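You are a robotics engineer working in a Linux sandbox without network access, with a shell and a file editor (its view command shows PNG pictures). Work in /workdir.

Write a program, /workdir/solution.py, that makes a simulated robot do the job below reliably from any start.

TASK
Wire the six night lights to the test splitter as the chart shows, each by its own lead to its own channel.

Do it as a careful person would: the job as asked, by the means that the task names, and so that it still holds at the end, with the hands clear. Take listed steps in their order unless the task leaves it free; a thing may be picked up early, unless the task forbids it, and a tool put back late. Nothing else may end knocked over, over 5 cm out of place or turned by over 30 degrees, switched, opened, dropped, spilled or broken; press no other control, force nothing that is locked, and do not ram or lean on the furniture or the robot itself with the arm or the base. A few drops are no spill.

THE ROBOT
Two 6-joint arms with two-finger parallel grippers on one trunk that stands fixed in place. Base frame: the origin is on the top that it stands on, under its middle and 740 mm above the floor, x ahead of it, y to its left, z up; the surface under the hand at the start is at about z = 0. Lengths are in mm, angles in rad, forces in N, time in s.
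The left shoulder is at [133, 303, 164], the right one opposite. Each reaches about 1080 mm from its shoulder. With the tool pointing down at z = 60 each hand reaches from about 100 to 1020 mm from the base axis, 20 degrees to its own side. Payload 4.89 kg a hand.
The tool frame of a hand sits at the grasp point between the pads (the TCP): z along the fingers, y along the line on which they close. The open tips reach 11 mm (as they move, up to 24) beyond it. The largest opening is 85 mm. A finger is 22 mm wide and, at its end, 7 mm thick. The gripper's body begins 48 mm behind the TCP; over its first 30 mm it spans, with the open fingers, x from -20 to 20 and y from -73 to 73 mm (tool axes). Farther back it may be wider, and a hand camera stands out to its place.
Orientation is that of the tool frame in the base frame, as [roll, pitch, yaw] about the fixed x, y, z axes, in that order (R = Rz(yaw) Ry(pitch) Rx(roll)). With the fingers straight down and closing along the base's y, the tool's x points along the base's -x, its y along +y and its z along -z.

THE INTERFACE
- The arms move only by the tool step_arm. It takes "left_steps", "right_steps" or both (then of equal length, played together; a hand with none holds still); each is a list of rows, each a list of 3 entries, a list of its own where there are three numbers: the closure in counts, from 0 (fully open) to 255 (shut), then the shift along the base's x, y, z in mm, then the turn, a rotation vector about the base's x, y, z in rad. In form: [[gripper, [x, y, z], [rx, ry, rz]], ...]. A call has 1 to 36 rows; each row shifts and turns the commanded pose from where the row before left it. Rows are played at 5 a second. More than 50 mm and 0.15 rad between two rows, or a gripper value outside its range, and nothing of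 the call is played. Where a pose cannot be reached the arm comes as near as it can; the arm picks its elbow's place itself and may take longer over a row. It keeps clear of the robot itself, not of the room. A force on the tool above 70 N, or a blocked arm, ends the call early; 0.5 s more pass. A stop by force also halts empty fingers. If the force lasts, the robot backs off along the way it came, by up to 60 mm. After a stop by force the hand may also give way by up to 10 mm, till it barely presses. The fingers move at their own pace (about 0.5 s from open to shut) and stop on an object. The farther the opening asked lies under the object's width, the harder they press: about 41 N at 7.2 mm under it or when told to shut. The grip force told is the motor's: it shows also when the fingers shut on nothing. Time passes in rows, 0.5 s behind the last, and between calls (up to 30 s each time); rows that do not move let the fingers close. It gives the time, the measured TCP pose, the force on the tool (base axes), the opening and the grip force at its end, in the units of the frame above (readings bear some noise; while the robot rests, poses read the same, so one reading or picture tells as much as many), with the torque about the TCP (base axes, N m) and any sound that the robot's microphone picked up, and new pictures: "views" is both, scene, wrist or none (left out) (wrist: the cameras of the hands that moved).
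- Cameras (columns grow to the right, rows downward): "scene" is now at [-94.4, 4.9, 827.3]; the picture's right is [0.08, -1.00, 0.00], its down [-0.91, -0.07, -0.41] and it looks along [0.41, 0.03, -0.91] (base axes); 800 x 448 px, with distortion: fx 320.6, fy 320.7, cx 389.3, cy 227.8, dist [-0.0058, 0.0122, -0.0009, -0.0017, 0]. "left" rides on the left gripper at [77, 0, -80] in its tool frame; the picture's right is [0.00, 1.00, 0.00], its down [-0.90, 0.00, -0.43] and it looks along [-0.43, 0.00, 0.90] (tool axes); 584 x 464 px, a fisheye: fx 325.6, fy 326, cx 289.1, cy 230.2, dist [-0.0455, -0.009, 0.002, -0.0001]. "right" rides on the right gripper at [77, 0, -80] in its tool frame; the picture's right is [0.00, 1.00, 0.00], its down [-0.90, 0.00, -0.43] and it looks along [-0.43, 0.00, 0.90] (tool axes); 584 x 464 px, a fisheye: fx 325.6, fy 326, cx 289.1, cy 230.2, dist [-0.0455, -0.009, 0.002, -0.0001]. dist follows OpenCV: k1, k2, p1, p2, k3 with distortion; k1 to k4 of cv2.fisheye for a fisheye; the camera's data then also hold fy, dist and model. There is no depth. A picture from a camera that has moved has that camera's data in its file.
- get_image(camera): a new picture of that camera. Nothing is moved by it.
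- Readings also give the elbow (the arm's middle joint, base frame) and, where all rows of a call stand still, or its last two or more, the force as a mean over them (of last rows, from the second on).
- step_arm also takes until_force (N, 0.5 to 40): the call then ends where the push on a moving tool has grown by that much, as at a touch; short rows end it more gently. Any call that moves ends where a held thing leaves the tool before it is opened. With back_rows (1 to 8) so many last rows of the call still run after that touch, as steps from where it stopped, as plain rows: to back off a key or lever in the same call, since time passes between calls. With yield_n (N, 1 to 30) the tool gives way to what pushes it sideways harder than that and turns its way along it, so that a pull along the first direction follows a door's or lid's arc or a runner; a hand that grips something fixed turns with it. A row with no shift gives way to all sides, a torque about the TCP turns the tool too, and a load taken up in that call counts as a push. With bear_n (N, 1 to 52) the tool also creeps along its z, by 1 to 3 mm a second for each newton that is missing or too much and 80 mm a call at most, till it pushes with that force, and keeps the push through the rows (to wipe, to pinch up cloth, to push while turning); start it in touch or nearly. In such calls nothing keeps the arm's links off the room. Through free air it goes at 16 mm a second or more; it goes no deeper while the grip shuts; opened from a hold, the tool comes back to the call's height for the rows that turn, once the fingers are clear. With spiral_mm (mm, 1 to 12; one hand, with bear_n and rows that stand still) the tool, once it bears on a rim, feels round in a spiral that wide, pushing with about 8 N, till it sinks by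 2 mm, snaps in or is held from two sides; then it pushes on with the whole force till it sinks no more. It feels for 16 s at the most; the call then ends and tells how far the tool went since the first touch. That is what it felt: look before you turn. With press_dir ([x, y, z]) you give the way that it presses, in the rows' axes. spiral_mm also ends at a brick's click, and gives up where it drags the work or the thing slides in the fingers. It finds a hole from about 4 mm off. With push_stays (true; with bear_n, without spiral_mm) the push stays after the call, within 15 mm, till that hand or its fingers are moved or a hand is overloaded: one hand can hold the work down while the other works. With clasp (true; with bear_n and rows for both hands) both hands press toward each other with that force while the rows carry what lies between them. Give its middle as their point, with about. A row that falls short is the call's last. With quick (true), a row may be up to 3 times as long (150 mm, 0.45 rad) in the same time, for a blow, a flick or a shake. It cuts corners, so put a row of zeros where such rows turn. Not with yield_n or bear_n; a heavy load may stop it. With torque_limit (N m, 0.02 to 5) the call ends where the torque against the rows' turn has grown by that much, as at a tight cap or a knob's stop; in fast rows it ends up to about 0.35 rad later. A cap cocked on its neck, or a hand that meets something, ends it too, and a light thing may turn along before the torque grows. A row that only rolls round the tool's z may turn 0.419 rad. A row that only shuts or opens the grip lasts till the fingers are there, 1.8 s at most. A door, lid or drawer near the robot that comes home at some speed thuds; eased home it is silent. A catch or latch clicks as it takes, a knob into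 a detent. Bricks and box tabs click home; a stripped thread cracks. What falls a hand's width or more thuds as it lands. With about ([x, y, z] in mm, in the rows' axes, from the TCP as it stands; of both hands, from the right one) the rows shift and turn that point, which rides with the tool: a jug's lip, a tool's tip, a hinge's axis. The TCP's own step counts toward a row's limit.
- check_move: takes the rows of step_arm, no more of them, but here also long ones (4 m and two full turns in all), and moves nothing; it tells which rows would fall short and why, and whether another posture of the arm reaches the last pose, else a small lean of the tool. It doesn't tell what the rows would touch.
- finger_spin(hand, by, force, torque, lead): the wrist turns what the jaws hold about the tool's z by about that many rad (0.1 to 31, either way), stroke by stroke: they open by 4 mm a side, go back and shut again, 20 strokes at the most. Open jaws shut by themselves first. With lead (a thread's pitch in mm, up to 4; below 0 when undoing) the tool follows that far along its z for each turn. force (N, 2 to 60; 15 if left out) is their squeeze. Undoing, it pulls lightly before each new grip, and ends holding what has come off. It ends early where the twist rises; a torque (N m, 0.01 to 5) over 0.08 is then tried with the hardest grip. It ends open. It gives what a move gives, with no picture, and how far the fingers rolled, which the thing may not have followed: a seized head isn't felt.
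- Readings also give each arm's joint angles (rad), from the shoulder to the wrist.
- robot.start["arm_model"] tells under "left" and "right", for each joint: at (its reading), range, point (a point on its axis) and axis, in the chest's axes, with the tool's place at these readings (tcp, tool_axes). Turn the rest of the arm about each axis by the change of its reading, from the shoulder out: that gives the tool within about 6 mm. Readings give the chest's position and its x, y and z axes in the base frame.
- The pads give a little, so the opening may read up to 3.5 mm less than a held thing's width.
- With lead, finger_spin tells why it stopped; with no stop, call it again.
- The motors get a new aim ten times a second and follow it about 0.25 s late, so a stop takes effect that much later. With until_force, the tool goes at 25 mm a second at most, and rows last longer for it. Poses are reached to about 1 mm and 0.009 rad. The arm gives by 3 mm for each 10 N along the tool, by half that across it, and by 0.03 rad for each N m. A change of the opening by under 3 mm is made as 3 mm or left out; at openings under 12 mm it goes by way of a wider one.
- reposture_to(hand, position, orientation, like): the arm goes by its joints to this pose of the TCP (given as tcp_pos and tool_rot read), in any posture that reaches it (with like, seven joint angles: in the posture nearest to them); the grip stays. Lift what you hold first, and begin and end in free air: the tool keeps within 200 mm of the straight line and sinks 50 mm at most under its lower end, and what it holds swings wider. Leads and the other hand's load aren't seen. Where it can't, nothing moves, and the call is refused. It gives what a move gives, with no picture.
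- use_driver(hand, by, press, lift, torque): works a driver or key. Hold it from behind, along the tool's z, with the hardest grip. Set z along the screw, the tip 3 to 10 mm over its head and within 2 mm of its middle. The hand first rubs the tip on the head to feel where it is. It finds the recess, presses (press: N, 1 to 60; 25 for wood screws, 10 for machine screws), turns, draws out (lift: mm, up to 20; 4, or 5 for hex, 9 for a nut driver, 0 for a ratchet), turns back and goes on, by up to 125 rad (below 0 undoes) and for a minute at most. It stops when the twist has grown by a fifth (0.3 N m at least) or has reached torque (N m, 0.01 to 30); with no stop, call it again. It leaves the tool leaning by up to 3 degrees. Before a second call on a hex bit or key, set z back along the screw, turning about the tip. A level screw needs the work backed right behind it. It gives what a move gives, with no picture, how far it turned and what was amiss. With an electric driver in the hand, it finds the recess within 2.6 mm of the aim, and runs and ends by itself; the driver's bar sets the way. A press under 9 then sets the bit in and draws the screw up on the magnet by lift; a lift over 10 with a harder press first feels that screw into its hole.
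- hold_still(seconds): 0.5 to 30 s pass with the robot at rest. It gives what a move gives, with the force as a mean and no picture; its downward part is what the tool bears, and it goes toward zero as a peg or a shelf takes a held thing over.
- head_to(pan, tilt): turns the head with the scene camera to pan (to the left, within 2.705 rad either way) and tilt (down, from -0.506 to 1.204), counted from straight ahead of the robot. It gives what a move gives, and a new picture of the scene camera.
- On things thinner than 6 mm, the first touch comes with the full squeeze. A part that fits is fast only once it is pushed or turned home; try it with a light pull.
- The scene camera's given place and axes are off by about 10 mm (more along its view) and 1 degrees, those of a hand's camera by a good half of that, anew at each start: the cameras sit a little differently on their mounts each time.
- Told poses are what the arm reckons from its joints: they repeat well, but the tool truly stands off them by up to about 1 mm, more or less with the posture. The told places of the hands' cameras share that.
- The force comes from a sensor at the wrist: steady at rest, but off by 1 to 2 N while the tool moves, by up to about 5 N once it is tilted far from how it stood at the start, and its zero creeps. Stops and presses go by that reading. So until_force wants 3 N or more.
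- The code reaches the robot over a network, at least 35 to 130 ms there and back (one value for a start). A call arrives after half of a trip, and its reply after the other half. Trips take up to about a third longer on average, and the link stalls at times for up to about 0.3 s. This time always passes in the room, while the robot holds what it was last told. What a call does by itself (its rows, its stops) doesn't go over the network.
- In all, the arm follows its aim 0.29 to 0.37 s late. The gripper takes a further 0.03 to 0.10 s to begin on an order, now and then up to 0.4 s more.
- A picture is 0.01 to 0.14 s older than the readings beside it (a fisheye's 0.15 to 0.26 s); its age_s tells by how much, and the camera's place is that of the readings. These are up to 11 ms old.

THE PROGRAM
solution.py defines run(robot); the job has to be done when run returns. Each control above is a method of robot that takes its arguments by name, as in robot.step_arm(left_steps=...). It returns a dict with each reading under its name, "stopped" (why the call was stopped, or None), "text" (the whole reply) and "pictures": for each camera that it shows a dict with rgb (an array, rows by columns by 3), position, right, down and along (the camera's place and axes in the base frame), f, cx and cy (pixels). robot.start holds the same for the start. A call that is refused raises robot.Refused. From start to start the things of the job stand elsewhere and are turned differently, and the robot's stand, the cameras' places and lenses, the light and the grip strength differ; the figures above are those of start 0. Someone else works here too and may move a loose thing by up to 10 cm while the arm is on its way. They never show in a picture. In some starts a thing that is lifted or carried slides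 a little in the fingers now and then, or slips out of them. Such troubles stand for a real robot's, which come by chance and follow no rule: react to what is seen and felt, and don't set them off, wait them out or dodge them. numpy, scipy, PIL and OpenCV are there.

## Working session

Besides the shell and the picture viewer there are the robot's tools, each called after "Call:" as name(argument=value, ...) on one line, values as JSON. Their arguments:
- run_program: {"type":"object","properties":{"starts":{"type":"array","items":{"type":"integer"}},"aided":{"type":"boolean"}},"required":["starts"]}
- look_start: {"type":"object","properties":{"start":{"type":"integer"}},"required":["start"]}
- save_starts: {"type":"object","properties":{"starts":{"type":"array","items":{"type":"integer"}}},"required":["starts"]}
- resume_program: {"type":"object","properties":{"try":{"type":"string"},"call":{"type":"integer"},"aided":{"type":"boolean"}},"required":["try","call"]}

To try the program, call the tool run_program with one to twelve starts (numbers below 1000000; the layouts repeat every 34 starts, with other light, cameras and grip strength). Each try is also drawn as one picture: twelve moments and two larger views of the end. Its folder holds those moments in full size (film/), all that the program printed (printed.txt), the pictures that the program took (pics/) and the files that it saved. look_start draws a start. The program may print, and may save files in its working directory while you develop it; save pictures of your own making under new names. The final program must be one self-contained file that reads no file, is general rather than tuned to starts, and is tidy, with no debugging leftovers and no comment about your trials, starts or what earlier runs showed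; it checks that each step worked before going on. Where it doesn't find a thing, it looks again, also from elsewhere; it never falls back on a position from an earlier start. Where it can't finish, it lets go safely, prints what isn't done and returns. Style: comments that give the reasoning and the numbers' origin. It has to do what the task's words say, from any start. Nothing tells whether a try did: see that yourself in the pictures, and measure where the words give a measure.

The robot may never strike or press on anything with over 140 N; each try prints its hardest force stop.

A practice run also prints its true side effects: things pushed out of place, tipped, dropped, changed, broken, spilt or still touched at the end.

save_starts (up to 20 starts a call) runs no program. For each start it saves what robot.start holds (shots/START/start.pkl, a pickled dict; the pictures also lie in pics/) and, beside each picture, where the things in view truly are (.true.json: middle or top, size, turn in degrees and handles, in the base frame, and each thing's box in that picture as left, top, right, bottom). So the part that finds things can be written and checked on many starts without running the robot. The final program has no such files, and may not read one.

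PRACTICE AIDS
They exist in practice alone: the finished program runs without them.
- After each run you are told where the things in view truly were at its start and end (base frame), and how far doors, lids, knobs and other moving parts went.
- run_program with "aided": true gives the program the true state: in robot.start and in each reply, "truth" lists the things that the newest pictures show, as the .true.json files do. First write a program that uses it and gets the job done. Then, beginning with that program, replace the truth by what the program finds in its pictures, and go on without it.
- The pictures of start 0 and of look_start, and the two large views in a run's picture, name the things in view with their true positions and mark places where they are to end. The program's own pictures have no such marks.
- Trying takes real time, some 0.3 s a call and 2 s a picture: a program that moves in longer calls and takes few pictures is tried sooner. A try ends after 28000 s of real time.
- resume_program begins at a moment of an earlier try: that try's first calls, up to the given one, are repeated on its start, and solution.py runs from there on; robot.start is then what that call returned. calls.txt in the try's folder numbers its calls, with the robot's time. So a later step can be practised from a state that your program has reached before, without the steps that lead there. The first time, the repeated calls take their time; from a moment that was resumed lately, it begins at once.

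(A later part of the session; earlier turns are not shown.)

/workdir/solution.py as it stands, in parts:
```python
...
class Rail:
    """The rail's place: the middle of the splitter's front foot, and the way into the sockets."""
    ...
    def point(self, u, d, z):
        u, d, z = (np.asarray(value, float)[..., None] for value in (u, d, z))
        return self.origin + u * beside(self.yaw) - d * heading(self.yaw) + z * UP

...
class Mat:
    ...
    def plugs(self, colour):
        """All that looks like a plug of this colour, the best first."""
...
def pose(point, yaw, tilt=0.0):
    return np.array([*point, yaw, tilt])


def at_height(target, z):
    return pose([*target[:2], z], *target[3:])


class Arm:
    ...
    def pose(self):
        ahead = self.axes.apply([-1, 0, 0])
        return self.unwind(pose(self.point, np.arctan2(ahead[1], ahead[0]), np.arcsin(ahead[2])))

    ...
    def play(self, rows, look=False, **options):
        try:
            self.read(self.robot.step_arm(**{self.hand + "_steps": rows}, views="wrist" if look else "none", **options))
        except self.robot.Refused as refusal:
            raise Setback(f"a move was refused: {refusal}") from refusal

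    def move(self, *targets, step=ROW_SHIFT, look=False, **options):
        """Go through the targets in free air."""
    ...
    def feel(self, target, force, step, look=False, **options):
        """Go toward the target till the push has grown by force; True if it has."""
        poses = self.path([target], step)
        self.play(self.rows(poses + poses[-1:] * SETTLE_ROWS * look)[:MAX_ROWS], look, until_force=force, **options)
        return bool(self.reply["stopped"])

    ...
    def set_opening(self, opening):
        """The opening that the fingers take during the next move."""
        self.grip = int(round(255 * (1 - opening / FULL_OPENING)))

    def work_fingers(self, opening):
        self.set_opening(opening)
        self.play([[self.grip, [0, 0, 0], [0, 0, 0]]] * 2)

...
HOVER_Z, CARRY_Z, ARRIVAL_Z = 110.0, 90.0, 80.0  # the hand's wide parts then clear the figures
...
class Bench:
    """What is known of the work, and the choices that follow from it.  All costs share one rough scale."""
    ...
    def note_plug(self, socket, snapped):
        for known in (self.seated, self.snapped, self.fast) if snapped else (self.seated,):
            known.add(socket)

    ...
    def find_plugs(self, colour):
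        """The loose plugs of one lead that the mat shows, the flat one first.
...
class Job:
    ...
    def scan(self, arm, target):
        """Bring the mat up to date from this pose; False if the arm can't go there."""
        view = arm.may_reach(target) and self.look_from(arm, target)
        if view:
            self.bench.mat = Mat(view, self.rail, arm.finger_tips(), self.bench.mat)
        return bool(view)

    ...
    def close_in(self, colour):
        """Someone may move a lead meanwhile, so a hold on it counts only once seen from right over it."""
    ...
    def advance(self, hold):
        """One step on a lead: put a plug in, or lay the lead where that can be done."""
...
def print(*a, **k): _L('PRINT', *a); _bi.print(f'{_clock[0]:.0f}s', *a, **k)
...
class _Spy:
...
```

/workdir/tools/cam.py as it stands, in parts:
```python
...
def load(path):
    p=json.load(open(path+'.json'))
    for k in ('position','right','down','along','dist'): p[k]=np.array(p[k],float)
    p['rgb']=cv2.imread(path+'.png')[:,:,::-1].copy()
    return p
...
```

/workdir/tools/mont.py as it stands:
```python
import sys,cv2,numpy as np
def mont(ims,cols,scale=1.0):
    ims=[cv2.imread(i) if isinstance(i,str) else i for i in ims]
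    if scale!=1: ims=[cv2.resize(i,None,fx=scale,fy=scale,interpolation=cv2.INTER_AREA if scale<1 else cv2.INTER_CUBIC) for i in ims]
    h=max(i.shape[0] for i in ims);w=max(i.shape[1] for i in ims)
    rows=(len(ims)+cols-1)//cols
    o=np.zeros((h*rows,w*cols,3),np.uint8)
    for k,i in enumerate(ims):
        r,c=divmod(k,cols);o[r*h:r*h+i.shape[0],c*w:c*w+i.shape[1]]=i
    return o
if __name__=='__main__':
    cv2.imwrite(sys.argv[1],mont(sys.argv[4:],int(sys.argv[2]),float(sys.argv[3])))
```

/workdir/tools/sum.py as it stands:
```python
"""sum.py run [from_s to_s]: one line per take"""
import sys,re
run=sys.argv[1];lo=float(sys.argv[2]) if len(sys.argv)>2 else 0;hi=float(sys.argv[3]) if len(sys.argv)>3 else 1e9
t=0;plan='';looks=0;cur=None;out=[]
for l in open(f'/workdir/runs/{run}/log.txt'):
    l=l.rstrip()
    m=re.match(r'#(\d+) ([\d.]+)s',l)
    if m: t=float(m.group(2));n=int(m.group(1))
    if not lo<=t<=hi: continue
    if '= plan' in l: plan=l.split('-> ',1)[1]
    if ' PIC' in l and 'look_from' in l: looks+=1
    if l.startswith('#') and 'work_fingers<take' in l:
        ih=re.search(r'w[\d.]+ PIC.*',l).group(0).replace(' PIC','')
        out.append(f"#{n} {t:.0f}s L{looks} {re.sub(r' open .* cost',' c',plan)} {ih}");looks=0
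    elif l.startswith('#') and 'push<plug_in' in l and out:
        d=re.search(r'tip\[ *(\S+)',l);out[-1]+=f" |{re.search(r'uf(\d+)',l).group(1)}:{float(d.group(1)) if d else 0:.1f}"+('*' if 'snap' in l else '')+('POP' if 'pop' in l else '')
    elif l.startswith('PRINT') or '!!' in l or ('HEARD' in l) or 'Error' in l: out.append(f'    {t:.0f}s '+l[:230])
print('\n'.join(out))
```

```bash
cd /workdir; for s in 14 38; do echo == $s; python3 tools/sum.py 016_start$s | cut -c1-260; done
```

```text
== 14
#16 36s L3 <right green cord-flat ->None at [315.  270.9  22.7] yaw 78 tilt 0 c 34.8 land [ 161. -230.] tc4.3> w6.8
#34 103s L2 <right green flat ->3 at [244.1  53.3  25.5] yaw 18 tilt 0 c 1.0 land [ 102. -196.] tc7.7> w16.8 |12:1.4 |19:1.5 |40:1.6
#51 161s L1 <right green flat ->3 at [244.1  53.3  25.5] yaw 18 tilt 0 c 1.0 land [ 102. -196.] tc7.7> w0.0
#64 181s L2 <right black round ->6 at [318.9 184.1  25.5] yaw 120 tilt 0 c 12.0 land [173. 141.] tc5.3> w12.1 inhand[-1.8 -0.3 18.9] tilt90 |12:5.5 |19:9.6*
#84 238s L2 <right black flat ->1 at [126.6 195.8  25.5] yaw -107 tilt 0 c 0.0> w17.2 inhand[-2.9 -0.2 18.5] tilt90 |12:2.4 |19:8.1*
#107 282s L3 <right blue round ->8 at [ 320.5 -139.5   25.5] yaw 89 tilt 0 c 12.0 land [55. 70.] tc4.2> w12.1 inhand[-2.5 -0.2 19.2] tilt90 |12:3.9 |19:5.3 |27:9.2*
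#126 348s L2 <right blue round ->8 at [378.9 232.3  52.5] yaw -0 tilt 0 c 14.0 land [ 39. 218.] tc7.0> w12.1 inhand[-1.8 -0.2 18.8] tilt90
    351s #127 351.1s move<pull_out r [359.3 232.5  52. ] F[ 0.   1.1 -0.3] w12.1 HEARD pop |12:3.5 |19:5.8 |27:8.9*
#148 417s L2 <right blue flat ->0 at [ 46.4 212.1  25.5] yaw 151 tilt 0 c 0.0> w16.8 inhand[-2.3  0.1 19.2] tilt90 |12:2.4 |19:4.9 |27:4.9 |40:9.1*
#165 459s L1 <right blue flat ->0 at [ 46.4 212.1  25.5] yaw 151 tilt 0 c 0.0> w17.2 inhand[-2.9  0.3 19.8] tilt89
    462s #166 461.6s move<_devstep r [339.2 157.7  52.4] F[0.4 0.4 0.3] w17.2 HEARD pop
    465s PRINT yanked 0
#177 477s L3 <right blue flat ->0 at [ 46.4 212.1  25.5] yaw 151 tilt 0 c 0.0> w0.0
#184 486s L1 <right blue flat ->0 at [ 46.4 212.1  25.5] yaw 151 tilt 0 c 0.0> w6.8
#192 499s L1 <right blue flat ->0 at [ 46.4 212.1  25.5] yaw 151 tilt 0 c 0.0> w6.8
#200 512s L1 <right blue flat ->0 at [ 46.4 212.1  25.5] yaw 151 tilt 0 c 0.0> w6.8
#214 532s L2 <right blue flat ->0 at [348.8 166.   26.9] yaw -25 tilt 12 c 1.0> w17.2 inhand[-2.5 -0.2 21.5] tilt85 |12:-0.5 |19:3.7 |27:4.3 |40:9.0*
#237 568s L2 <right green flat ->3 at [364.4  39.2  25.5] yaw 9 tilt 0 c 4.7 land [  43. -129.] tc9.6> w16.8 |12:1.7 |19:1.8 |27:1.9 |12:1.9 |19:2.1 |27:2.1 |40:2.5
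#262 643s L1 <right green flat ->3 at [364.4  39.2  25.5] yaw 9 tilt 0 c 4.7 land [  43. -129.] tc9.6> w0.0
#275 664s L2 <right green round ->11 at [ 71.3 -84.6  25.5] yaw -130 tilt 0 c 12.0 land [202. 102.] tc8.1> w12.1 |12:4.5 |19:5.3 |27:10.0*
#297 729s L2 <right green flat ->3 at [227.7  17.3  25.5] yaw 86 tilt 0 c 0.0> w17.2 |12:2.5 |19:2.5 |27:2.5 |40:3.0
#314 764s L1 <right green flat ->3 at [227.7  17.3  25.5] yaw 86 tilt 0 c 0.0> w0.0
#325 779s L2 <right green round ->11 at [ 378.9 -257.8   52.5] yaw 0 tilt 0 c 14.0 land [74. 28.] tc11.0> w12.1
    780s #326 780.5s move<pull_out r [ 358.3 -257.7   52. ] F[-0.5  0.6  1.4] w12.1 HEARD pop |12:0.5 |19:4.8 |27:9.5*
#347 848s L2 <right green flat ->3 at [122.9   3.3  25.5] yaw 106 tilt 0 c 0.0> w16.8 |12:2.8 |19:2.9 |27:3.0 |40:3.3
#364 887s L1 <right green flat ->3 at [122.9   3.3  25.5] yaw 106 tilt 0 c 0.0> w0.0
#377 903s L2 <right green flat ->3 at [362.1   8.3  27.1] yaw 39 tilt 24 c 2.8> w16.8 |12:0.1 |19:0.1 |12:-0.1 |19:-0.1 |12:0.5 |19:0.7 |40:3.1
#403 948s L1 <right green flat ->3 at [362.1   8.3  27.1] yaw 39 tilt 24 c 2.8> w0.0
#414 962s L2 <right green round ->11 at [ 378.8 -257.7   52.5] yaw -0 tilt 0 c 14.0 land [249.  50.] tc11.8> w12.1
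    964s #415 964.3s move<pull_out r [ 359.2 -258.5   52.1] F[0.6 0.3 0.7] w11.6 HEARD pop |12:3.7 |19:5.0 |27:9.3*
#436 1028s L2 <right green flat ->3 at [239.4  26.   25.5] yaw 67 tilt 0 c 0.0> w16.8 |12:2.6 |19:2.7 |27:2.7 |12:2.6 |19:2.7 |27:2.9 |12:3.1 |19:3.2 |27:4.7 |40:5.4
#467 1086s L1 <right green flat ->3 at [239.4  26.   25.5] yaw 67 tilt 0 c 0.0> w0.0
#480 1102s L2 <right green flat ->3 at [361.8   8.7  27.1] yaw 38 tilt 24 c 2.5> w17.2 |12:-0.2 |19:-0.1 |12:0.0 |19:0.1 |12:0.4 |19:0.7 |40:3.3
#506 1147s L1 <right green flat ->3 at [361.8   8.7  27.1] yaw 38 tilt 24 c 2.5> w0.0
#517 1161s L2 <right green round ->11 at [ 378.9 -257.7   52.5] yaw -0 tilt 0 c 14.0 land [ 55. -95.] tc13.3> w12.1
    1163s #518 1163.1s move<pull_out r [ 359.5 -257.1   52.1] F[0.1 0.6 0.3] w11.6 HEARD pop |12:4.0 |19:5.2 |27:9.5*
#539 1228s L2 <right green flat ->3 at [  88.6 -105.3   25.5] yaw 94 tilt 0 c 0.0> w16.8 |12:2.4 |19:2.4 |27:2.6 |40:2.9
#556 1269s L1 <right green flat ->3 at [  88.6 -105.3   25.5] yaw 94 tilt 0 c 0.0> w0.0
#569 1288s L3 <right green round ->11 at [ 378.7 -257.7   52.5] yaw -0 tilt 0 c 14.0 land [202. 102.] tc17.5> w11.6
    1290s #570 1290.1s move<pull_out r [ 358.9 -258.2   52.6] F[0.7 0.4 0.6] w11.6 HEARD pop |12:3.4 |19:4.9 |27:9.0*
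#591 1359s L2 <right green flat ->3 at [223.4  44.   25.5] yaw 75 tilt 0 c 0.0> w17.2 |12:2.3 |19:2.4 |27:2.6 |40:2.7
#608 1394s L1 <right green flat ->3 at [223.4  44.   25.5] yaw 75 tilt 0 c 0.0> w0.0
    1404s PRINT CAP
== 38
    32s #10 32.2s move<park<give_way_to<look_from<scan r [174.4 331.1 332.6] F[0.  0.3 0.1] w85.2 !!REACH rm can: row 2 (row 2: the arm would meet the other arm; short by 14.0 mm and 0.035 rad)
#28 85s L6 <left black round ->6 at [319.4 509.3  25.5] yaw 109 tilt 0 c 12.0 land [244. 588.] tc6.9> w12.0 inhand[-4.6  0.  19.3] tilt90 |12:4.5 |19:5.6 |27:9.5*
#51 148s L3 <left green flat ->3 at [310.4 730.1  25.5] yaw 110 tilt 0 c 0.0 land [133. 132.] tc9.8> w16.8 |12:3.0 |19:4.6 |27:8.4*
#72 229s L2 <left black flat ->1 at [191.7 654.9  25.5] yaw -74 tilt 0 c 0.0> w17.2 inhand[-3.3 -0.6 19.5] tilt90 |12:4.1 |19:7.7*
#91 269s L2 <left blue flat ->0 at [331.  296.2  26.9] yaw 87 tilt 12 c 1.0 land [243. 788.] tc2.4> w16.8 inhand[-5.6 -0.1 23.4] tilt90 |12:-0.7 |19:4.3 |27:8.3*
#110 339s L2 <left green flat ->3 at [377.2 464.1  52.5] yaw -0 tilt 0 c 14.0 land [185. 126.] tc17.3> w16.8
    341s #111 340.7s move<pull_out l [357.9 464.1  52.4] F[ 0.9 -0.4  0.3] w16.8 HEARD pop |12:3.8 |19:4.8 |27:9.0*
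#132 408s L2 <left green round ->11 at [180.3 173.   25.5] yaw -96 tilt 0 c 0.0> w12.0 |12:9.1*
#150 444s L2 <left blue round ->8 at [209.6 771.   25.5] yaw 76 tilt 0 c 0.0> w12.0 inhand[-3.  -0.2 20.3] tilt90 |12:6.0 |19:10.2*
#174 494s L3 <right yellow flat ->4 at [166.9 288.   26.9] yaw 126 tilt 12 c 1.0 land [247. 125.] tc2.8> w16.8 inhand[-2.7 -0.  22. ] tilt90 |12:2.9 |19:5.3 |27:5.3 |40:10.1*
#198 561s L2 <right yellow round ->9 at [230.5 151.5  25.5] yaw -82 tilt 0 c 0.0> w11.5 inhand[-3.5 -0.6 20. ] tilt90 |12:4.8 |19:9.0*
    642s #250 641.5s move<park<give_way_to<find_way<plan r [220.5 356.3 293.8] F[-0.9  0.9 -0.3] w85.2 !!REACH rm can: row 5 (row 5: the arm would meet the other arm; short by 42.0 mm and 0.0 rad)
    673s #271 672.8s move<park<give_way_to<find_way<plan r [221.3 358.8 285.2] F[-0.8  0.2 -0.4] w85.2 !!REACH rm can: row 4 (row 4: the arm would meet the other arm; short by 4.0 mm and 0.0 rad)
    678s PRINT Trying again: no hold on the white lead was confirmed.
    705s #298 705.4s move<park<give_way_to<find_way<plan r [220.9 360.3 276.3] F[-1.3  0.2 -0.5] w85.2 !!REACH rm can: row 4 (row 4: the arm would meet the other arm; short by 15.0 mm and 0.0 rad)
    738s #322 737.9s move<park<give_way_to<find_way<plan r [221.4 356.2 286.7] F[-0.6  0.7 -0.2] w85.2 !!REACH rm can: row 4 (row 4: the arm would meet the other arm; short by 4.0 mm and 0.0 rad)
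    754s #332 753.9s move<park<give_way_to<find_way<plan r [221.1 357.5 280.7] F[-0.9  1.1  0. ] w85.2 !!REACH rm can: row 4 (row 4: the arm would meet the other arm; short by 10.0 mm and 0.0 rad)
    770s #343 770.3s move<park<give_way_to<find_way<plan r [221.1 356.  287.8] F[-1.1  0.3 -0.5] w85.2 !!REACH rm can: row 5 (row 5: the arm would meet the other arm; short by 46.0 mm and 0.0 rad)
    776s PRINT Trying again: no hold on the white lead was confirmed.
    837s #390 837.1s move<park<give_way_to<find_way<plan r [221.7 355.  294.4] F[-1.3  0.7 -0.7] w85.2 !!REACH rm can: row 5 (row 5: the arm would meet the other arm; short by 42.0 mm and 0.0 rad)
    853s #400 853.2s move<park<give_way_to<find_way<plan r [220.3 360.9 279. ] F[-0.9  0.7 -0.5] w85.2 !!REACH rm can: row 4 (row 4: the arm would meet the other arm; short by 12.0 mm and 0.0 rad)
#416 874s L18 <right white cord-round ->None at [230.8 400.4  22.7] yaw 112 tilt 0 c 35.5> w2.8
#439 915s L3 <left red round ->7 at [ 94.1 720.1  25.5] yaw 84 tilt 0 c 12.7 land [100. 828.] tc6.8> w12.0 inhand[-3.2 -0.1 19.9] tilt90 |12:10.5*
#458 968s L2 <left red flat ->2 at [102.6 826.   25.5] yaw 111 tilt 0 c 0.0> w16.8 inhand[-4.3  0.1 19.8] tilt90 |12:3.3 |19:4.7 |27:8.5*
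#484 1029s L2 <right white cord-round ->None at [228.  374.5  22.7] yaw 104 tilt 0 c 34.9> w2.0
#503 1057s L2 <right white round ->10 at [254.5 325.6  25.5] yaw 13 tilt 0 c 12.0 land [ 20. 149.] tc4.5> w11.5 inhand[-4.  -0.5 14.7] tilt66 |12:1.3 |19:1.6 |27:4.2 |40:4.5
#521 1116s L1 <right white round ->10 at [254.5 325.6  25.5] yaw 13 tilt 0 c 12.0 land [ 20. 149.] tc4.5> w0.0
#534 1135s L2 <right white flat ->5 at [101.3 219.1  25.5] yaw 169 tilt 0 c 0.0 land [243. 171.] tc1.9> w19.2 inhand[-1.   0.5 17.6] tilt90
    1149s PRINT Trying again: the fingers are 19.2 mm apart, not square on the white lead.
#550 1162s L2 <right white flat ->5 at [197.8 263.7  25.5] yaw 52 tilt 0 c 0.0 land [101. 142.] tc6.2> w20.0 inhand[-0.7 -0.3 15.6] tilt90
    1175s PRINT Trying again: the fingers are 20.0 mm apart, not square on the white lead.
#566 1188s L2 <right white flat ->5 at [159.5 219.7  25.5] yaw 97 tilt 0 c 0.2 land [243. 171.] tc1.9> w19.5 inhand[-0.2  0.6 15.8] tilt90
    1202s PRINT Trying again: the fingers are 19.5 mm apart, not square on the white lead.
#582 1214s L2 <right white round ->10 at [264.9 183.6  25.5] yaw 2 tilt 0 c 12.0 land [101. 131.] tc7.4> w11.2 inhand[-113.6   41.3   14.1] tilt67
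    1226s PRINT Trying again: the fingers are 11.2 mm apart, not square on the white lead.
#598 1238s L2 <right white round ->10 at [222.7 229.7  25.5] yaw -0 tilt 0 c 12.0 land [101. 131.] tc7.4> w10.8 inhand[-143.5   -2.5   16.3] tilt72
    1249s PRINT Trying again: the fingers are 10.8 mm apart, not square on the white lead.
#614 1262s L2 <right white flat ->5 at [196.3 188.2  25.5] yaw 61 tilt 0 c 0.0 land [243. 171.] tc1.9> w19.2 inhand[ 0.1  0.3 15.4] tilt90
    1274s PRINT Trying again: the fingers are 19.2 mm apart, not square on the white lead.
#630 1287s L2 <right white flat ->5 at [248.3 231.   25.5] yaw -2 tilt 0 c 1.2 land [242. 131.] tc2.2> w18.5 inhand[ 2.7 -0.  15.8] tilt90
    1298s PRINT Trying again: the fingers are 18.5 mm apart, not square on the white lead.
#646 1310s L2 <right white flat ->5 at [238.9 178.8  25.5] yaw 34 tilt 0 c 0.8 land [175. 162.] tc2.6> w20.0 inhand[-5.1 -0.7 16.2] tilt90
    1321s PRINT Trying again: the fingers are 20.0 mm apart, not square on the white lead.
#662 1332s L2 <right white flat ->5 at [221.7 231.5  25.5] yaw 1 tilt 0 c 4.0 land [171. 125.] tc3.9> w19.2 inhand[-7.3  0.2 15.6] tilt90
    1344s PRINT Trying again: the fingers are 19.2 mm apart, not square on the white lead.
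#678 1357s L2 <right white flat ->5 at [155.1 205.8  25.5] yaw 30 tilt 0 c 2.5 land [243. 171.] tc1.9> w19.5 inhand[ 0.4 -0.4 15.7] tilt90
    1369s PRINT Trying again: the fingers are 19.5 mm apart, not square on the white lead.
#694 1381s L2 <right white flat ->5 at [221.8 236.4  25.5] yaw -22 tilt 0 c 10.8 land [242. 131.] tc2.2> w11.2 inhand[-6.7  0.4 16.9] tilt91
    1392s PRINT Trying again: the fingers are 11.2 mm apart, not square on the white lead.
    1401s PRINT CAP
```

```bash
cd /workdir; cat tools/show.py; grep -n "PIC" runs/016_start38/log.txt | awk -F'[# ]' '$2>475 && $2<570' | cut -c1-200; grep -n "PIC" runs/016_start14/log.txt | awk -F'[# ]' '$2<50' | cut -c1-200
```

```text
"""show.py run cols scale call[@x,y,w,h]... ; run:call also allowed; -1 = last"""
import sys,glob,re
sys.path.insert(0,'/workdir/tools')
from mont import mont
import cv2
def picmap(run):
    fs=[f for f in sorted(glob.glob(f'/workdir/runs/{run}/pics/*.png'),key=lambda f:int(f.split('/')[-1].split('_')[0])) if not f.split('/')[-1].startswith('000')]
    calls=[int(l.split()[0][1:]) for l in open(f'/workdir/runs/{run}/log.txt') if l.startswith('#') and ' PIC' in l]
    return dict(zip(calls,[f[:-4] for f in fs]))
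if __name__=='__main__':
    ims=[]
    for n in sys.argv[4:]:
        r=sys.argv[1];crop=None
        if '@' in n: n,crop=n.split('@');crop=list(map(int,crop.split(',')))
        if ':' in n: r,n=n.split(':')
        m=picmap(r);n=max(m) if n=='-1' else int(n)
        i=cv2.imread(m[n]+'.png')
        if crop: i=i[crop[1]:crop[1]+crop[3],crop[0]:crop[0]+crop[2]].copy()
        cv2.putText(i,f'{r[4:]} {n}',(5,14),0,0.45,(255,0,255),1);ims.append(i)
    cv2.imwrite('/workdir/v/m.png',mont(ims,int(sys.argv[2]),float(sys.argv[3])))
519:#478 1022.5s move<look_from<scan<close_in r [228.4 365.9 109.8] F[-1.  -0.2 -0.2] w85.2 PIC
525:#484 1029.4s work_fingers<take r [228.2 374.3  24.2] F[-0.4  0.1  2.3] w2.0 PIC
532:#492 1046.8s move<look_from<scan<survey r [293.4 279.  279.8] F[-1.7 -0.1 -0.8] w85.2 PIC
537:#497 1050.6s move<look_from<scan<close_in r [254.1 327.4 110.7] F[-1.3  0.2 -0.9] w85.2 PIC
543:#503 1057.3s work_fingers<take r [253.9 325.5  25.7] F[-0.6  0.4 -0.1] w11.5 PIC inhand[-4.  -0.5 14.7] tilt66
547:#507 1093.7s feel<sight_socket<plug_in r [356.4 234.4  52.9] F[-1.3  0.5 -0.2] w11.5 uf8 tip[-11.5   -0.17   0.07] rot[ 0.3 -0.1  0. ] PIC inhand[-3.6 -0.5 14.9] tilt66
558:#518 1111.7s move<look_from<press_home r [351.6 234.8 110. ] F[0.  0.3 0.2] w85.2 PIC
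561:#521 1116.4s work_fingers<take<press_home r [352.1 235.   52.8] F[-1.1 -0.1 -0.3] w0.0 PIC
565:#525 1121.0s move<look_from<scan<survey r [293.3 280.2 279.9] F[-0.9  0.5 -0.7] w85.2 PIC
569:#529 1128.4s move<look_from<scan<close_in r [101.9 218.7 110.7] F[-0.6  0.5  0.9] w85.2 PIC
574:#534 1135.0s work_fingers<take r [101.1 219.3  25.6] F[-1.   0.9  0.6] w19.2 PIC inhand[-1.   0.5 17.6] tilt90
581:#541 1151.4s move<look_from<scan<survey r [293.1 279.2 279.8] F[-0.8  0.6 -1. ] w85.2 PIC
585:#545 1155.6s move<look_from<scan<close_in r [195.6 262.5 109.8] F[-0.3 -0.7  0.1] w85.2 PIC
590:#550 1161.7s work_fingers<take r [197.4 263.5  25.6] F[-1.1  0.2  0.4] w20.0 PIC inhand[-0.7 -0.3 15.6] tilt90
597:#557 1176.9s move<look_from<scan<survey r [293.5 279.6 279.9] F[-0.9 -0.5 -0.4] w85.2 PIC
601:#561 1182.3s move<look_from<scan<close_in r [158.5 216.8 109.3] F[-0.9  0.9 -0.4] w85.2 PIC
606:#566 1188.4s work_fingers<take r [159.6 219.9  25.8] F[-0.8  1.   0.9] w19.5 PIC inhand[-0.2  0.6 15.8] tilt90
3:#3 11.6s get_bearings<_devstep r [ 449.6 -645.   380.6] F[ 0.   0.8 -0.4] w85.2 PIC
6:#5 18.2s move<look_from<get_bearings<_devstep r [315.6  91.6 115.4] F[ 0.4  0.6 -0.8] w85.2 PIC
9:#7 21.8s move<look_from<scan<survey r [294.6  10.  279.4] F[0.5 1.4 1.2] w85.2 PIC
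18:#11 29.6s move<look_from<scan<close_in r [319.6 294.8 110.5] F[0.3 0.8 0.3] w85.2 PIC
23:#16 36.2s work_fingers<take r [315.3 271.1  24.2] F[0.5 1.4 2.9] w6.8 PIC
31:#25 90.7s move<look_from<scan<survey r [ 294.4 -120.1  279.9] F[ 0.4  1.7 -0.7] w85.2 PIC
40:#29 97.4s move<look_from<scan<close_in r [248.9  55.6 110.3] F[0.3 0.4 1.1] w85.2 PIC
45:#34 103.4s work_fingers<take r [244.3  53.5  26.3] F[0.5 1.1 0.3] w16.8 PIC
49:#38 141.2s feel<sight_socket<plug_in r [351.1  64.7  53.6] F[-0.1  1.2 -0.3] w16.8 uf8 tip[-12.49   0.42   0.24] rot[ 0.2 -0.  -0.1] PIC
59:#48 156.6s move<look_from<press_home r [352.7  65.  110.8] F[0.8 1.3 0. ] w84.8 PIC
```

```bash
cd /workdir; python3 tools/show.py 016_start38 3 1.3 497@140,130,320,330 503@140,130,320,330 507@140,130,320,330 529@140,130,320,330 534@140,130,320,330 550@140,130,320,330 016_start14:29@140,130,320,330 016_start14:34@140,130,320,330 016_start14:38@140,130,320,330
```

```text
(no output)
```

View /workdir/v/m.png

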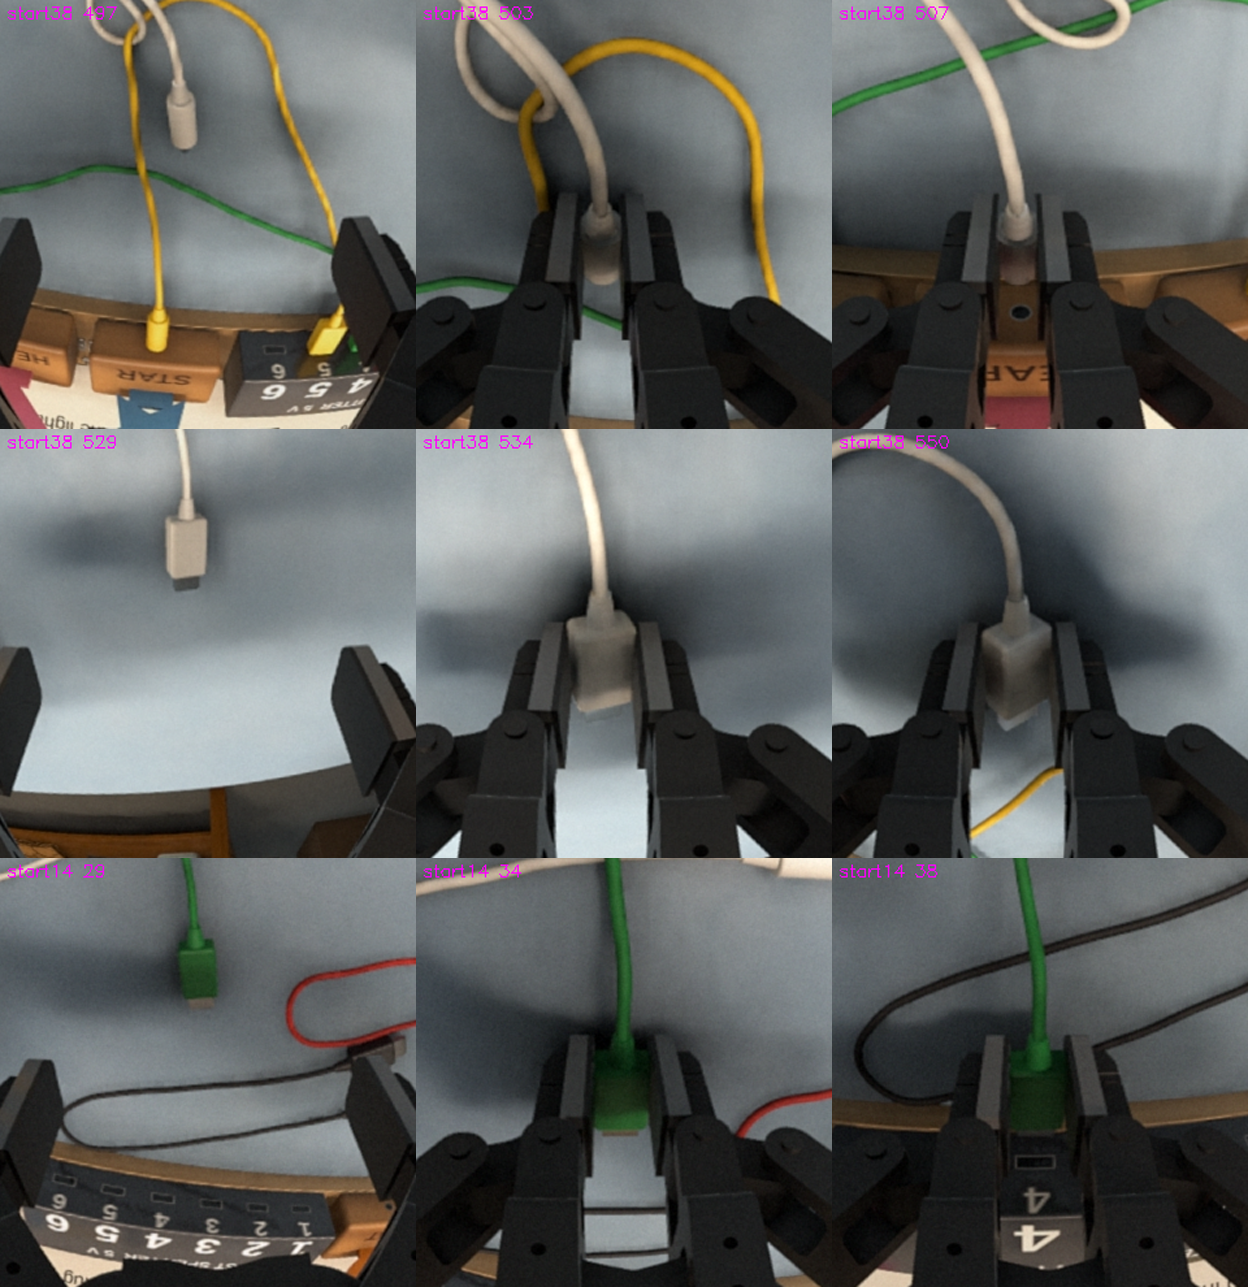

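```bash
cd /workdir; cat tools/ov.py | head -20; grep -n "fit_rail" runs/016_start14/log.txt runs/016_start38/log.txt runs/016_start43/log.txt; for s in 43 59 64; do echo == $s; python3 tools/sum.py 016_start$s | cut -c1-230; done
```

```text
"""overview pictures of a run, unrolled: ov.py run cols scale [first] [count]"""
import sys,re
exec(open('/workdir/tools/lib.py').read())
from show import picmap
def railof(run):
    t=open(f'/workdir/runs/{run}/log.txt').read()
    return Rail(*map(float,re.findall(r'fit_rail +-> Rail\((.*?)\)',t)[-1].split(',')))
def unroll(f,rail,umin=-420,umax=420,dmax=330):
    v=View(load(f));u,d=np.meshgrid(np.arange(umax,umin,-1.),np.arange(-10,dmax,1.))
    return bgr(v.colours(rail.point(u,d,6)))
if __name__=='__main__':
    run=sys.argv[1];m=picmap(run);rail=railof(run);ims=[];acted=True
    for l in open(f'/workdir/runs/{run}/log.txt'):
        if 'work_fingers' in l: acted=True
        if ' PIC' in l and ('overviews' in l or 'survey' in l) and acted:
            n=int(l.split()[0][1:]);i=unroll(m[n],rail);cv2.putText(i,f'{n}',(5,320),0,0.8,(255,0,255),2);ims.append(i);acted=False
    a=int(sys.argv[4]) if len(sys.argv)>4 else 0;c=int(sys.argv[5]) if len(sys.argv)>5 else 12
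    print(len(ims));cv2.imwrite('/workdir/v/m.png',mont(ims[a:a+c],int(sys.argv[2]),float(sys.argv[3])))
runs/016_start14/log.txt:8:   = fit_rail  -> Rail(394.77,79.81,-0.00059)
runs/016_start38/log.txt:8:   = fit_rail  -> Rail(394.56,480.67,-0.00165)
runs/016_start43/log.txt:8:   = fit_rail  -> Rail(443.21,330.75,-0.00361)
== 43
#17 45s L3 <left black flat ->1 at [357.1 369.   25.5] yaw 61 tilt 0 c 0.0 land [298. 686.] tc3.0> w16.8 inhand[-5.3  0.4 18.9] tilt90 |12:1.1 |19:3.3 |27:7.5*
#38 112s L2 <left green flat ->3 at [354.1 589.1  25.5] yaw 67 tilt 0 c 0.0 land [163.   2.] tc8.2> w17.2 |12:2.9 |19:4.1 |27:8.3*
#59 190s L2 <left black round ->6 at [301.4 580.3  25.5] yaw 64 tilt 0 c 0.0> w12.0 inhand[-2.9  0.3 19.2] tilt90 |12:3.9 |19:6.7 |27:9.4*
#83 231s L3 <left blue flat ->0 at [341.  107.1  25.5] yaw 85 tilt 0 c 0.0 land [155. 117.] tc9.1> w16.8 inhand[-5.9 -0.4 19.4] tilt90 |12:-2.8 |19:2.7 |27:6.1*
#104 291s L2 <left blue round ->8 at [155.9 172.4  25.5] yaw -117 tilt 0 c 0.0> w12.0 inhand[-0.3 -0.5 19. ] tilt90 |12:4.5 |19:5.8 |27:10.3*
#124 341s L2 <left green round ->11 at [191.7  52.8  25.5] yaw -113 tilt 0 c 0.0> w12.0 |12:6.1 |19:10.6*
#147 383s L3 <left yellow flat ->4 at [255.4  89.1  25.5] yaw 83 tilt 0 c 0.0 land [292.  12.] tc2.5> w17.2 inhand[-5.5 -0.7 19.5] tilt90 |12:1.4 |19:4.8 |27:6.6*
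#168 439s L2 <left yellow round ->9 at [282.3  48.   25.5] yaw -82 tilt 0 c 0.0> w11.6 inhand[-0.2  0.7 20.3] tilt90 |12:7.0 |19:10.7*
#187 478s L2 <left white cord-round ->None at [261.5 650.8  22.7] yaw 136 tilt 0 c 33.1 land [202. 275.] tc4.1> w2.0
    527s PRINT Trying again: the left arm was stopped: stopped in row 9 (left hand): the force on the tool changed by as much as was asked; the commanded pose now lies on the row's line, as far along as the tool got.
#209 555s L3 <left white cord-flat ->None at [350.6 588.4  24.1] yaw 329 tilt -12 c 39.2 land [182. 300.] tc6.4> w1.6
    594s PRINT Trying again: the left arm was stopped: stopped in row 9 (left hand): the force on the tool changed by as much as was asked; the commanded pose now lies on the row's line, as far along as the tool got.
#227 607s L2 <left white round ->10 at [295.9 560.5  25.5] yaw -72 tilt 0 c 12.0 land [188. 243.] tc3.7> w12.0 inhand[-0.8 -0.5 19.2] tilt90
    662s PRINT Trying again: the left arm was stopped: stopped in row 23 (left hand): the force on the tool changed by as much as was asked; the commanded pose now lies on the row's line, as far along as the tool got.
#244 678s L2 <left red flat ->None at [184.  641.8  26.9] yaw 109 tilt -12 c 11.0 land [ 63. 188.] tc9.0> w16.8 inhand[-4.6  0.9 20.8] tilt90
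#262 746s L2 <left red flat ->2 at [304.1  17.4  25.5] yaw 10 tilt 0 c 0.0 land [299. 653.] tc2.1> w17.2 inhand[-1.8  1.1 17.9] tilt99 |12:2.2 |19:2.3 |27:2.3 |12:2.2 |19:2.2 |27:2.2 |12:2.3 |19:2.3 |27:2.4 |12:2.6 |19:3.5 |27:5.2
#303 859s L1 <left red flat ->2 at [304.1  17.4  25.5] yaw 10 tilt 0 c 0.0 land [299. 653.] tc2.1> w16.8
#321 897s L2 <left red flat ->2 at [312.5 594.1  25.5] yaw 39 tilt 0 c 0.0 land [237. 683.] tc5.7> w16.8 inhand[-3.   0.9 19.6] tilt87 |12:-0.0 |19:4.9 |27:8.8*
#342 952s L2 <left red round ->7 at [238.5 632.3  25.5] yaw 101 tilt 0 c 0.0> w12.0 inhand[-3.9  1.  19.9] tilt90 |12:3.5 |19:8.1*
#361 988s L2 <left white round ->10 at [285.3 143.1  25.5] yaw 149 tilt 0 c 12.0 land [188. 243.] tc3.8> w12.0 inhand[-2.4 -0.6 14.5] tilt66
    1020s PRINT Trying again: the left arm was stopped: stopped in row 11 (left hand): the force on the tool changed by as much as was asked; the commanded pose now lies on the row's line, as far along as the tool got.
    1022s #369 1022.5s move<look_from<scan<survey l [343.1 126.6 280.4] F[-0.8 -0.1 -0.5] w84.8 HEARD thud PIC
#378 1034s L2 <left white round ->10 at [235.8 156.2  25.5] yaw 116 tilt 0 c 12.0 land [188. 243.] tc3.6> w12.0 inhand[-4. -1. 19.] tilt90
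    1069s PRINT Trying again: the left arm was stopped: stopped in row 12 (left hand): the force on the tool changed by as much as was asked; the commanded pose now lies on the row's line, as far along as the tool got.
#395 1080s L2 <left white round ->10 at [301.7  78.6  25.5] yaw 19 tilt 0 c 12.0 land [298. 393.] tc2.8> w11.6 inhand[-2.9  0.7 19.7] tilt90
    1111s PRINT Trying again: the left arm was stopped: stopped in row 10 (left hand): the force on the tool changed by as much as was asked; the commanded pose now lies on the row's line, as far along as the tool got.
#416 1134s L3 <left white round ->10 at [305.4  72.5  25.5] yaw 17 tilt 0 c 14.5 land [293. 356.] tc3.2> w11.6 inhand[-2.4  0.8 20.9] tilt90
    1164s PRINT Trying again: the left arm was stopped: stopped in row 10 (left hand): the force on the tool changed by as much as was asked; the commanded pose now lies on the row's line, as far along as the tool got.
#437 1188s L3 <left white round ->10 at [334.7  71.4  25.5] yaw 23 tilt 0 c 12.0 land [293. 356.] tc3.2> w11.6 inhand[-2.1  0.8 20.1] tilt90
    1202s #438 1201.5s move<carry l [336.1  76.9 342.3] F[ 0.2  5.1 -2.4] w11.6 uf18 STOP HEARD pop
    1219s PRINT Trying again: the left arm was stopped: stopped in row 11 (left hand): the force on the tool changed by as much as was asked; the commanded pose now lies on the row's line, as far along as the tool got.
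#454 1233s L4 <left white round ->10 at [334.7  71.4  25.5] yaw 23 tilt 0 c 12.0 land [293. 356.] tc3.2> w0.0
#465 1248s L2 <left black round ->6 at [428.7 667.3  52.5] yaw -0 tilt 0 c 14.0 land [309. 328.] tc3.2> w11.6 inhand[-1.4  0.4 19.4] tilt89
    1250s #466 1250.0s move<pull_out l [408.9 667.1  52. ] F[-0.4  0.3  0.3] w11.6 HEARD pop |12:5.4 |19:7.3 |27:10.7*
#488 1327s L2 <right black flat ->1 at [280.4 396.6  25.5] yaw -81 tilt 0 c 0.0> w10.8 inhand[-2.   1.  15.2] tilt101
    1336s PRINT Trying again: the fingers are 10.8 mm apart, not square on the black lead.
#510 1359s L4 <right black flat ->1 at [282.1 395.4  25.5] yaw -82 tilt 0 c 2.5> w10.8 inhand[ 0.4  0.3 13.5] tilt105
    1368s PRINT Trying again: the fingers are 10.8 mm apart, not square on the black lead.
#526 1383s L2 <right black flat ->1 at [283.1 395.4  25.5] yaw -82 tilt 0 c 10.0> w10.8 inhand[ 0.7  0.5 13.1] tilt106
    1391s PRINT Trying again: the fingers are 10.8 mm apart, not square on the black lead.
    1400s PRINT CAP
== 59
#17 44s L3 <left green flat ->3 at [321.8 658.   25.5] yaw 100 tilt 0 c 0.0 land [223. 104.] tc4.0> w16.8 |12:-1.4 |19:4.7 |27:7.8*
#38 119s L2 <left black flat ->1 at [346.5 578.2  25.5] yaw 71 tilt 0 c 0.0 land [303. 786.] tc2.0> w16.8 inhand[-2.2  0.4 19. ] tilt90 |12:-0.6 |19:6.8 |27:8.6*
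#59 179s L2 <left black round ->6 at [276.5 773.9  25.5] yaw 80 tilt 0 c 0.0> w12.0 inhand[-0.9 -0.1 19.5] tilt90 |12:6.0 |19:10.4*
#78 215s L2 <left blue cord-round ->None at [375.4 156.5  22.7] yaw 102 tilt 0 c 33.3> w5.6
#95 263s L2 <left blue round ->8 at [326.3 384.   25.5] yaw -58 tilt 0 c 13.2 land [237. 783.] tc5.9> w12.0 inhand[-0.4 -0.1 19.7] tilt88 |12:5.1 |19:8.2 |27:11.2*
#116 330s L2 <left blue flat ->0 at [219.2 778.7  25.5] yaw 71 tilt 0 c 0.0> w16.8 inhand[-2.6 -0.2 19.9] tilt86 |12:-1.4 |19:5.4 |27:7.4*
#136 373s L2 <left green round ->11 at [219.7 142.6  25.5] yaw -104 tilt 0 c 0.0> w11.6 |12:10.8*
#167 420s L2 <right white flat ->5 at [223.2 383.6  25.5] yaw 94 tilt 0 c 0.0> w16.8 inhand[-0.4  0.1 19.6] tilt90 |12:7.2 |19:12.1*
#186 457s L2 <right white round ->10 at [269.3 408.6  25.5] yaw 124 tilt 0 c 0.0> w12.0 inhand[-2.6 -0.4 19.7] tilt90 |12:6.2 |19:9.8*
#217 497s L2 <right yellow cord-round ->None at [181.2 299.2  22.7] yaw 83 tilt 0 c 34.2 land [115.  74.] tc6.5> w2.8
    531s PRINT Trying again: the right arm was stopped: stopped in row 12 (right hand): the force on the tool changed by as much as was asked; the commanded pose now lies on the row's line, as far along as the tool got.
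#234 543s L2 <right yellow round ->9 at [300.2 180.7  25.5] yaw -37 tilt 0 c 12.0 land [ 42. 138.] tc4.2> w12.0 inhand[-2.5  0.  20.1] tilt90 |12:9.4*
#253 600s L2 <right yellow flat ->4 at [ 87.5 149.1  25.5] yaw -161 tilt 0 c 0.0> w16.8 inhand[-2.9  0.5 18.9] tilt90 |12:3.3 |19:5.6 |27:8.8*
#274 653s L2 <left red flat ->None at [135.9 661.   26.9] yaw 114 tilt -12 c 11.0 land [ 40. 790.] tc4.5> w16.8 inhand[-1.8 -0.2 21. ] tilt90
#292 701s L2 <left red flat ->2 at [279.6 619.2  25.5] yaw 18 tilt 0 c 0.0 land [294. 718.] tc2.0> w16.8 inhand[-0.4  0.1 17.6] tilt100 |12:1.8 |19:1.8 |27:2.0 |40:13.1
#310 755s L1 <left red flat ->2 at [279.6 619.2  25.5] yaw 18 tilt 0 c 0.0 land [294. 718.] tc2.0> w0.0
#323 770s L2 <left red round ->7 at [278.1 707.1  25.5] yaw 80 tilt 0 c 12.0 land [153. 779.] tc7.7> w12.0 inhand[-1.9 -0.1 19.7] tilt90 |12:4.2 |19:5.1 |27:9.4*
#344 824s L2 <left red flat ->2 at [111.  766.6  25.5] yaw 106 tilt 0 c 0.0> w16.8 inhand[-1.4  0.2 19.8] tilt90 |12:3.5 |19:6.8 |27:8.4*
    866s PRINT All six lights are wired.
== 64
#18 47s L3 <left black flat ->1 at [323.8 120.   25.5] yaw 93 tilt 0 c 0.0 land [149. 279.] tc9.8> w16.8 inhand[-2.9 -0.6 19.6] tilt90 |12:3.0 |19:7.4*
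#46 108s L2 <left green flat ->3 at [334.6 374.3  25.5] yaw 51 tilt 0 c 0.0 land [ 154. -111.] tc10.5> w17.2 |12:3.6 |19:4.7 |27:8.1 |40:9.7*
#81 217s L3 <right black round ->None at [142.2 272.5  25.5] yaw 134 tilt 0 c 10.0> w11.5 inhand[-3.4  0.3 19.3] tilt90
#99 259s L2 <left black round ->6 at [329.1 256.4  25.5] yaw 30 tilt 0 c 0.0> w11.5 inhand[-2.3 -0.6 18.4] tilt86 |12:0.7 |19:5.7 |27:10.0*
#119 303s L2 <left blue flat ->0 at [341.  -54.8  25.5] yaw 92 tilt 0 c 0.0 land [292. 440.] tc3.2> w16.8 inhand[-2.5 -0.4 18.8] tilt90 |12:3.3 |19:6.9*
#140 384s L2 <right blue round ->8 at [248.3 421.4  25.5] yaw 78 tilt 0 c 0.0> w11.5 inhand[-3.8 -0.4 19.2] tilt90 |12:4.6 |19:8.7*
#159 424s L2 <right green round ->11 at [154.3  95.7  25.5] yaw 153 tilt 0 c 0.0> w12.0 |12:5.2 |19:6.3 |27:9.7*
#179 475s L2 <right red flat ->2 at [ 348.2 -159.9   25.5] yaw -150 tilt 0 c 0.0 land [ 87. 160.] tc4.6> w11.5 inhand[62.3 68.5 18.7] tilt90
    493s PRINT Trying again: the fingers are 11.5 mm apart, not square on the red lead.
#196 511s L2 <right red flat ->2 at [ 341.5 -159.6   25.5] yaw -120 tilt 0 c 2.9 land [ 87. 160.] tc4.6> w11.5 inhand[29.  91.4 19.2] tilt90
    529s PRINT Trying again: the fingers are 11.5 mm apart, not square on the red lead.
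    580s PRINT Trying again: no hold on the red lead was confirmed.
#239 598s L8 <left yellow flat ->4 at [223.5 -73.3  25.5] yaw 97 tilt 0 c 0.0 land [ 297. -224.] tc2.8> w16.8 inhand[-2.1  0.3 18.9] tilt90 |12:2.7 |19:5.5 |27:9.1*
#262 661s L2 <left yellow round ->9 at [ 285.5 -201.5   25.5] yaw -74 tilt 0 c 0.0> w12.0 inhand[-3.1 -0.2 19.8] tilt90 |12:5.6 |19:10.2*
#281 700s L2 <left white flat ->5 at [208.1  91.   25.5] yaw 87 tilt 0 c 0.0 land [ 291. -218.] tc2.2> w16.8 inhand[ 0.6 -0.3 20.4] tilt90 |12:7.1 |19:8.7 |27:12.4*
#302 768s L2 <left white round ->10 at [ 281.1 -187.9   25.5] yaw -117 tilt 0 c 0.0> w11.5 inhand[-3.3  0.5 19.6] tilt90 |12:8.3 |19:10.0*
#321 806s L2 <left red cord-round ->None at [ 357.2 -101.9   22.7] yaw 228 tilt 0 c 36.1 land [226. -64.] tc3.3> w1.6
    824s PRINT Trying again: the left arm was stopped: stopped in row 5 (left hand): the force on the tool changed by as much as was asked; the commanded pose now lies on the row's line, as far along as the tool got.
#339 843s L2 <left red round ->7 at [ 317.  -120.3   25.5] yaw 146 tilt 0 c 12.8 land [224. 136.] tc2.4> w11.5 inhand[-7.9  0.6 12.1] tilt60
    871s #340 870.7s move<carry l [275.4  89.2 480. ] F[ 0.3 -0.5 -1. ] w11.5 uf18 HEARD pop |12:2.0 |19:2.6 |27:4.4 |12:4.6 |19:4.9 |27:6.5 |12:12.3 |19:12.2 |27:12.5 |12:7.0 |19:7.3 |27:9.9 |12:14.3 |19:15.1 |27:15.1 |12:15.1 |1
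    1036s PRINT Trying again: the red round plug didn't go in.
#431 1052s L4 <left red round ->7 at [ 317.  -120.3   25.5] yaw 146 tilt 0 c 12.8 land [224. 136.] tc2.4> w0.0
#446 1070s L3 <left green round ->11 at [ 427.3 -206.8   52.5] yaw 0 tilt 0 c 14.0 land [164. 107.] tc6.0> w12.0
    1072s #447 1071.8s move<pull_out l [ 407.3 -207.5   52.7] F[ 0.4  0.1 -0.3] w11.5 HEARD pop |12:5.2 |19:9.3*
#466 1135s L2 <left green round ->11 at [ 427.3 -206.7   52.5] yaw 0 tilt 0 c 14.0 land [92. 42.] tc8.0> w11.5
    1137s #467 1136.7s move<pull_out l [ 407.3 -206.4   52. ] F[ 0.5 -0.5 -0.8] w11.5 HEARD pop |12:3.2 |19:7.5*
#487 1202s L2 <left green flat ->3 at [186.4 -16.8  25.5] yaw 105 tilt 0 c 0.0> w16.8 |12:4.4 |19:9.2*
#506 1241s L2 <left red flat ->2 at [265.   83.   25.5] yaw -57 tilt 0 c 0.0 land [297. 455.] tc2.4> w17.2 inhand[-4.5  0.5 20.1] tilt90 |12:4.3 |19:8.5*
#527 1317s L2 <right red round ->7 at [248.7 379.4  25.5] yaw 107 tilt 0 c 0.0> w11.5 inhand[-2.5  0.3 17.8] tilt99 |12:1.9 |19:1.9 |27:1.8 |12:1.8 |19:1.8 |27:1.7 |12:1.8 |19:1.8 |27:1.8 |12:5.6 |19:6.0 |27:10.9*
    1400s PRINT All six lights are wired.
```

```bash
cd /workdir; cat > tools/exp_level.py <<'EOF'
CHART = {'blue':(0,8),'black':(1,6),'red':(2,7),'green':(3,11),'yellow':(4,9),'white':(5,10)}
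def resume(robot, layout, rail, hand, seated=(), mount_run=None):
    import pickle
    st = pickle.load(open(f'/workdir/shots/{layout}/start.pkl', 'rb'))
    robot.start['arm_model'] = st['arm_model']
    robot.start['pictures'] = {**st['pictures'], **robot.start.get('pictures', {})}
    for t in robot.start.get('truth') or []: _T[t['name']] = t
    job = Job(_Spy(robot)); job.rail = rail; job.bench = Bench(job.arms, rail, CHART)
    for s in seated: job.bench.note_plug(s, True)
    for a in job.arms:
        a.parked = a.hand != hand
        if a.hand == hand: a.finger_pictures = []; arm = a
    return job, arm
def level_take(hold, H=5.0):
    arm = hold.arm
    arm.set_opening(hold.spot.opening)
    arm.move(at_height(hold.pose, CARRY_Z), at_height(hold.pose, hold.pose[2] + 26), step=20)
    arm.feel(at_height(hold.pose, hold.pose[2] + H), 6, 5, look=True)
    arm.work_fingers(hold.spot.width - 2); print('light', arm.width, arm.reply[arm.hand + '_grasp_force'], arm.point, arm.force)
    for i in range(10):
        arm.play([[arm.grip, [0, 0, -1.5], [0, 0, 0]], [arm.grip, [0, 0, 0], [0, 0, 0]]], look=i % 2 == 1)
        print(i, 'dz', round(arm.point[2] - hold.pose[2], 1), arm.width, arm.reply[arm.hand + '_grasp_force'], arm.force, arm.reply[arm.hand + '_wrist_torque'])
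        if arm.point[2] < hold.pose[2] - 0.3 or arm.force[2] > 40: break
    arm.work_fingers(0); print('shut', arm.width, arm.point[2] - hold.pose[2], arm.force)
    arm.play([[arm.grip, [0, 0, 0.3 * arm.force[2] - 1], [0, 0, 0]], [arm.grip, [0, 0, 0], [0, 0, 0]]], look=True)
    print('eased', arm.width, arm.point[2] - hold.pose[2], arm.force)
def run(robot):
    job, arm = resume(robot, 14, Rail(394.77,79.81,-0.00059), 'right')
    Job.take = staticmethod(level_take)
    job.scan(arm, arm.pose())
    job.bench.plugs['green'] = job.bench.find_plugs('green')
    hold = job.close_in('green')
    try: job.advance(hold)
    except Setback as s: print(s)
EOF
cat src/[a-z]_*.py tools/exp_level.py > solution.py; python3 -m py_compile solution.py; rm -rf __pycache__
```

```text
(no output)
```

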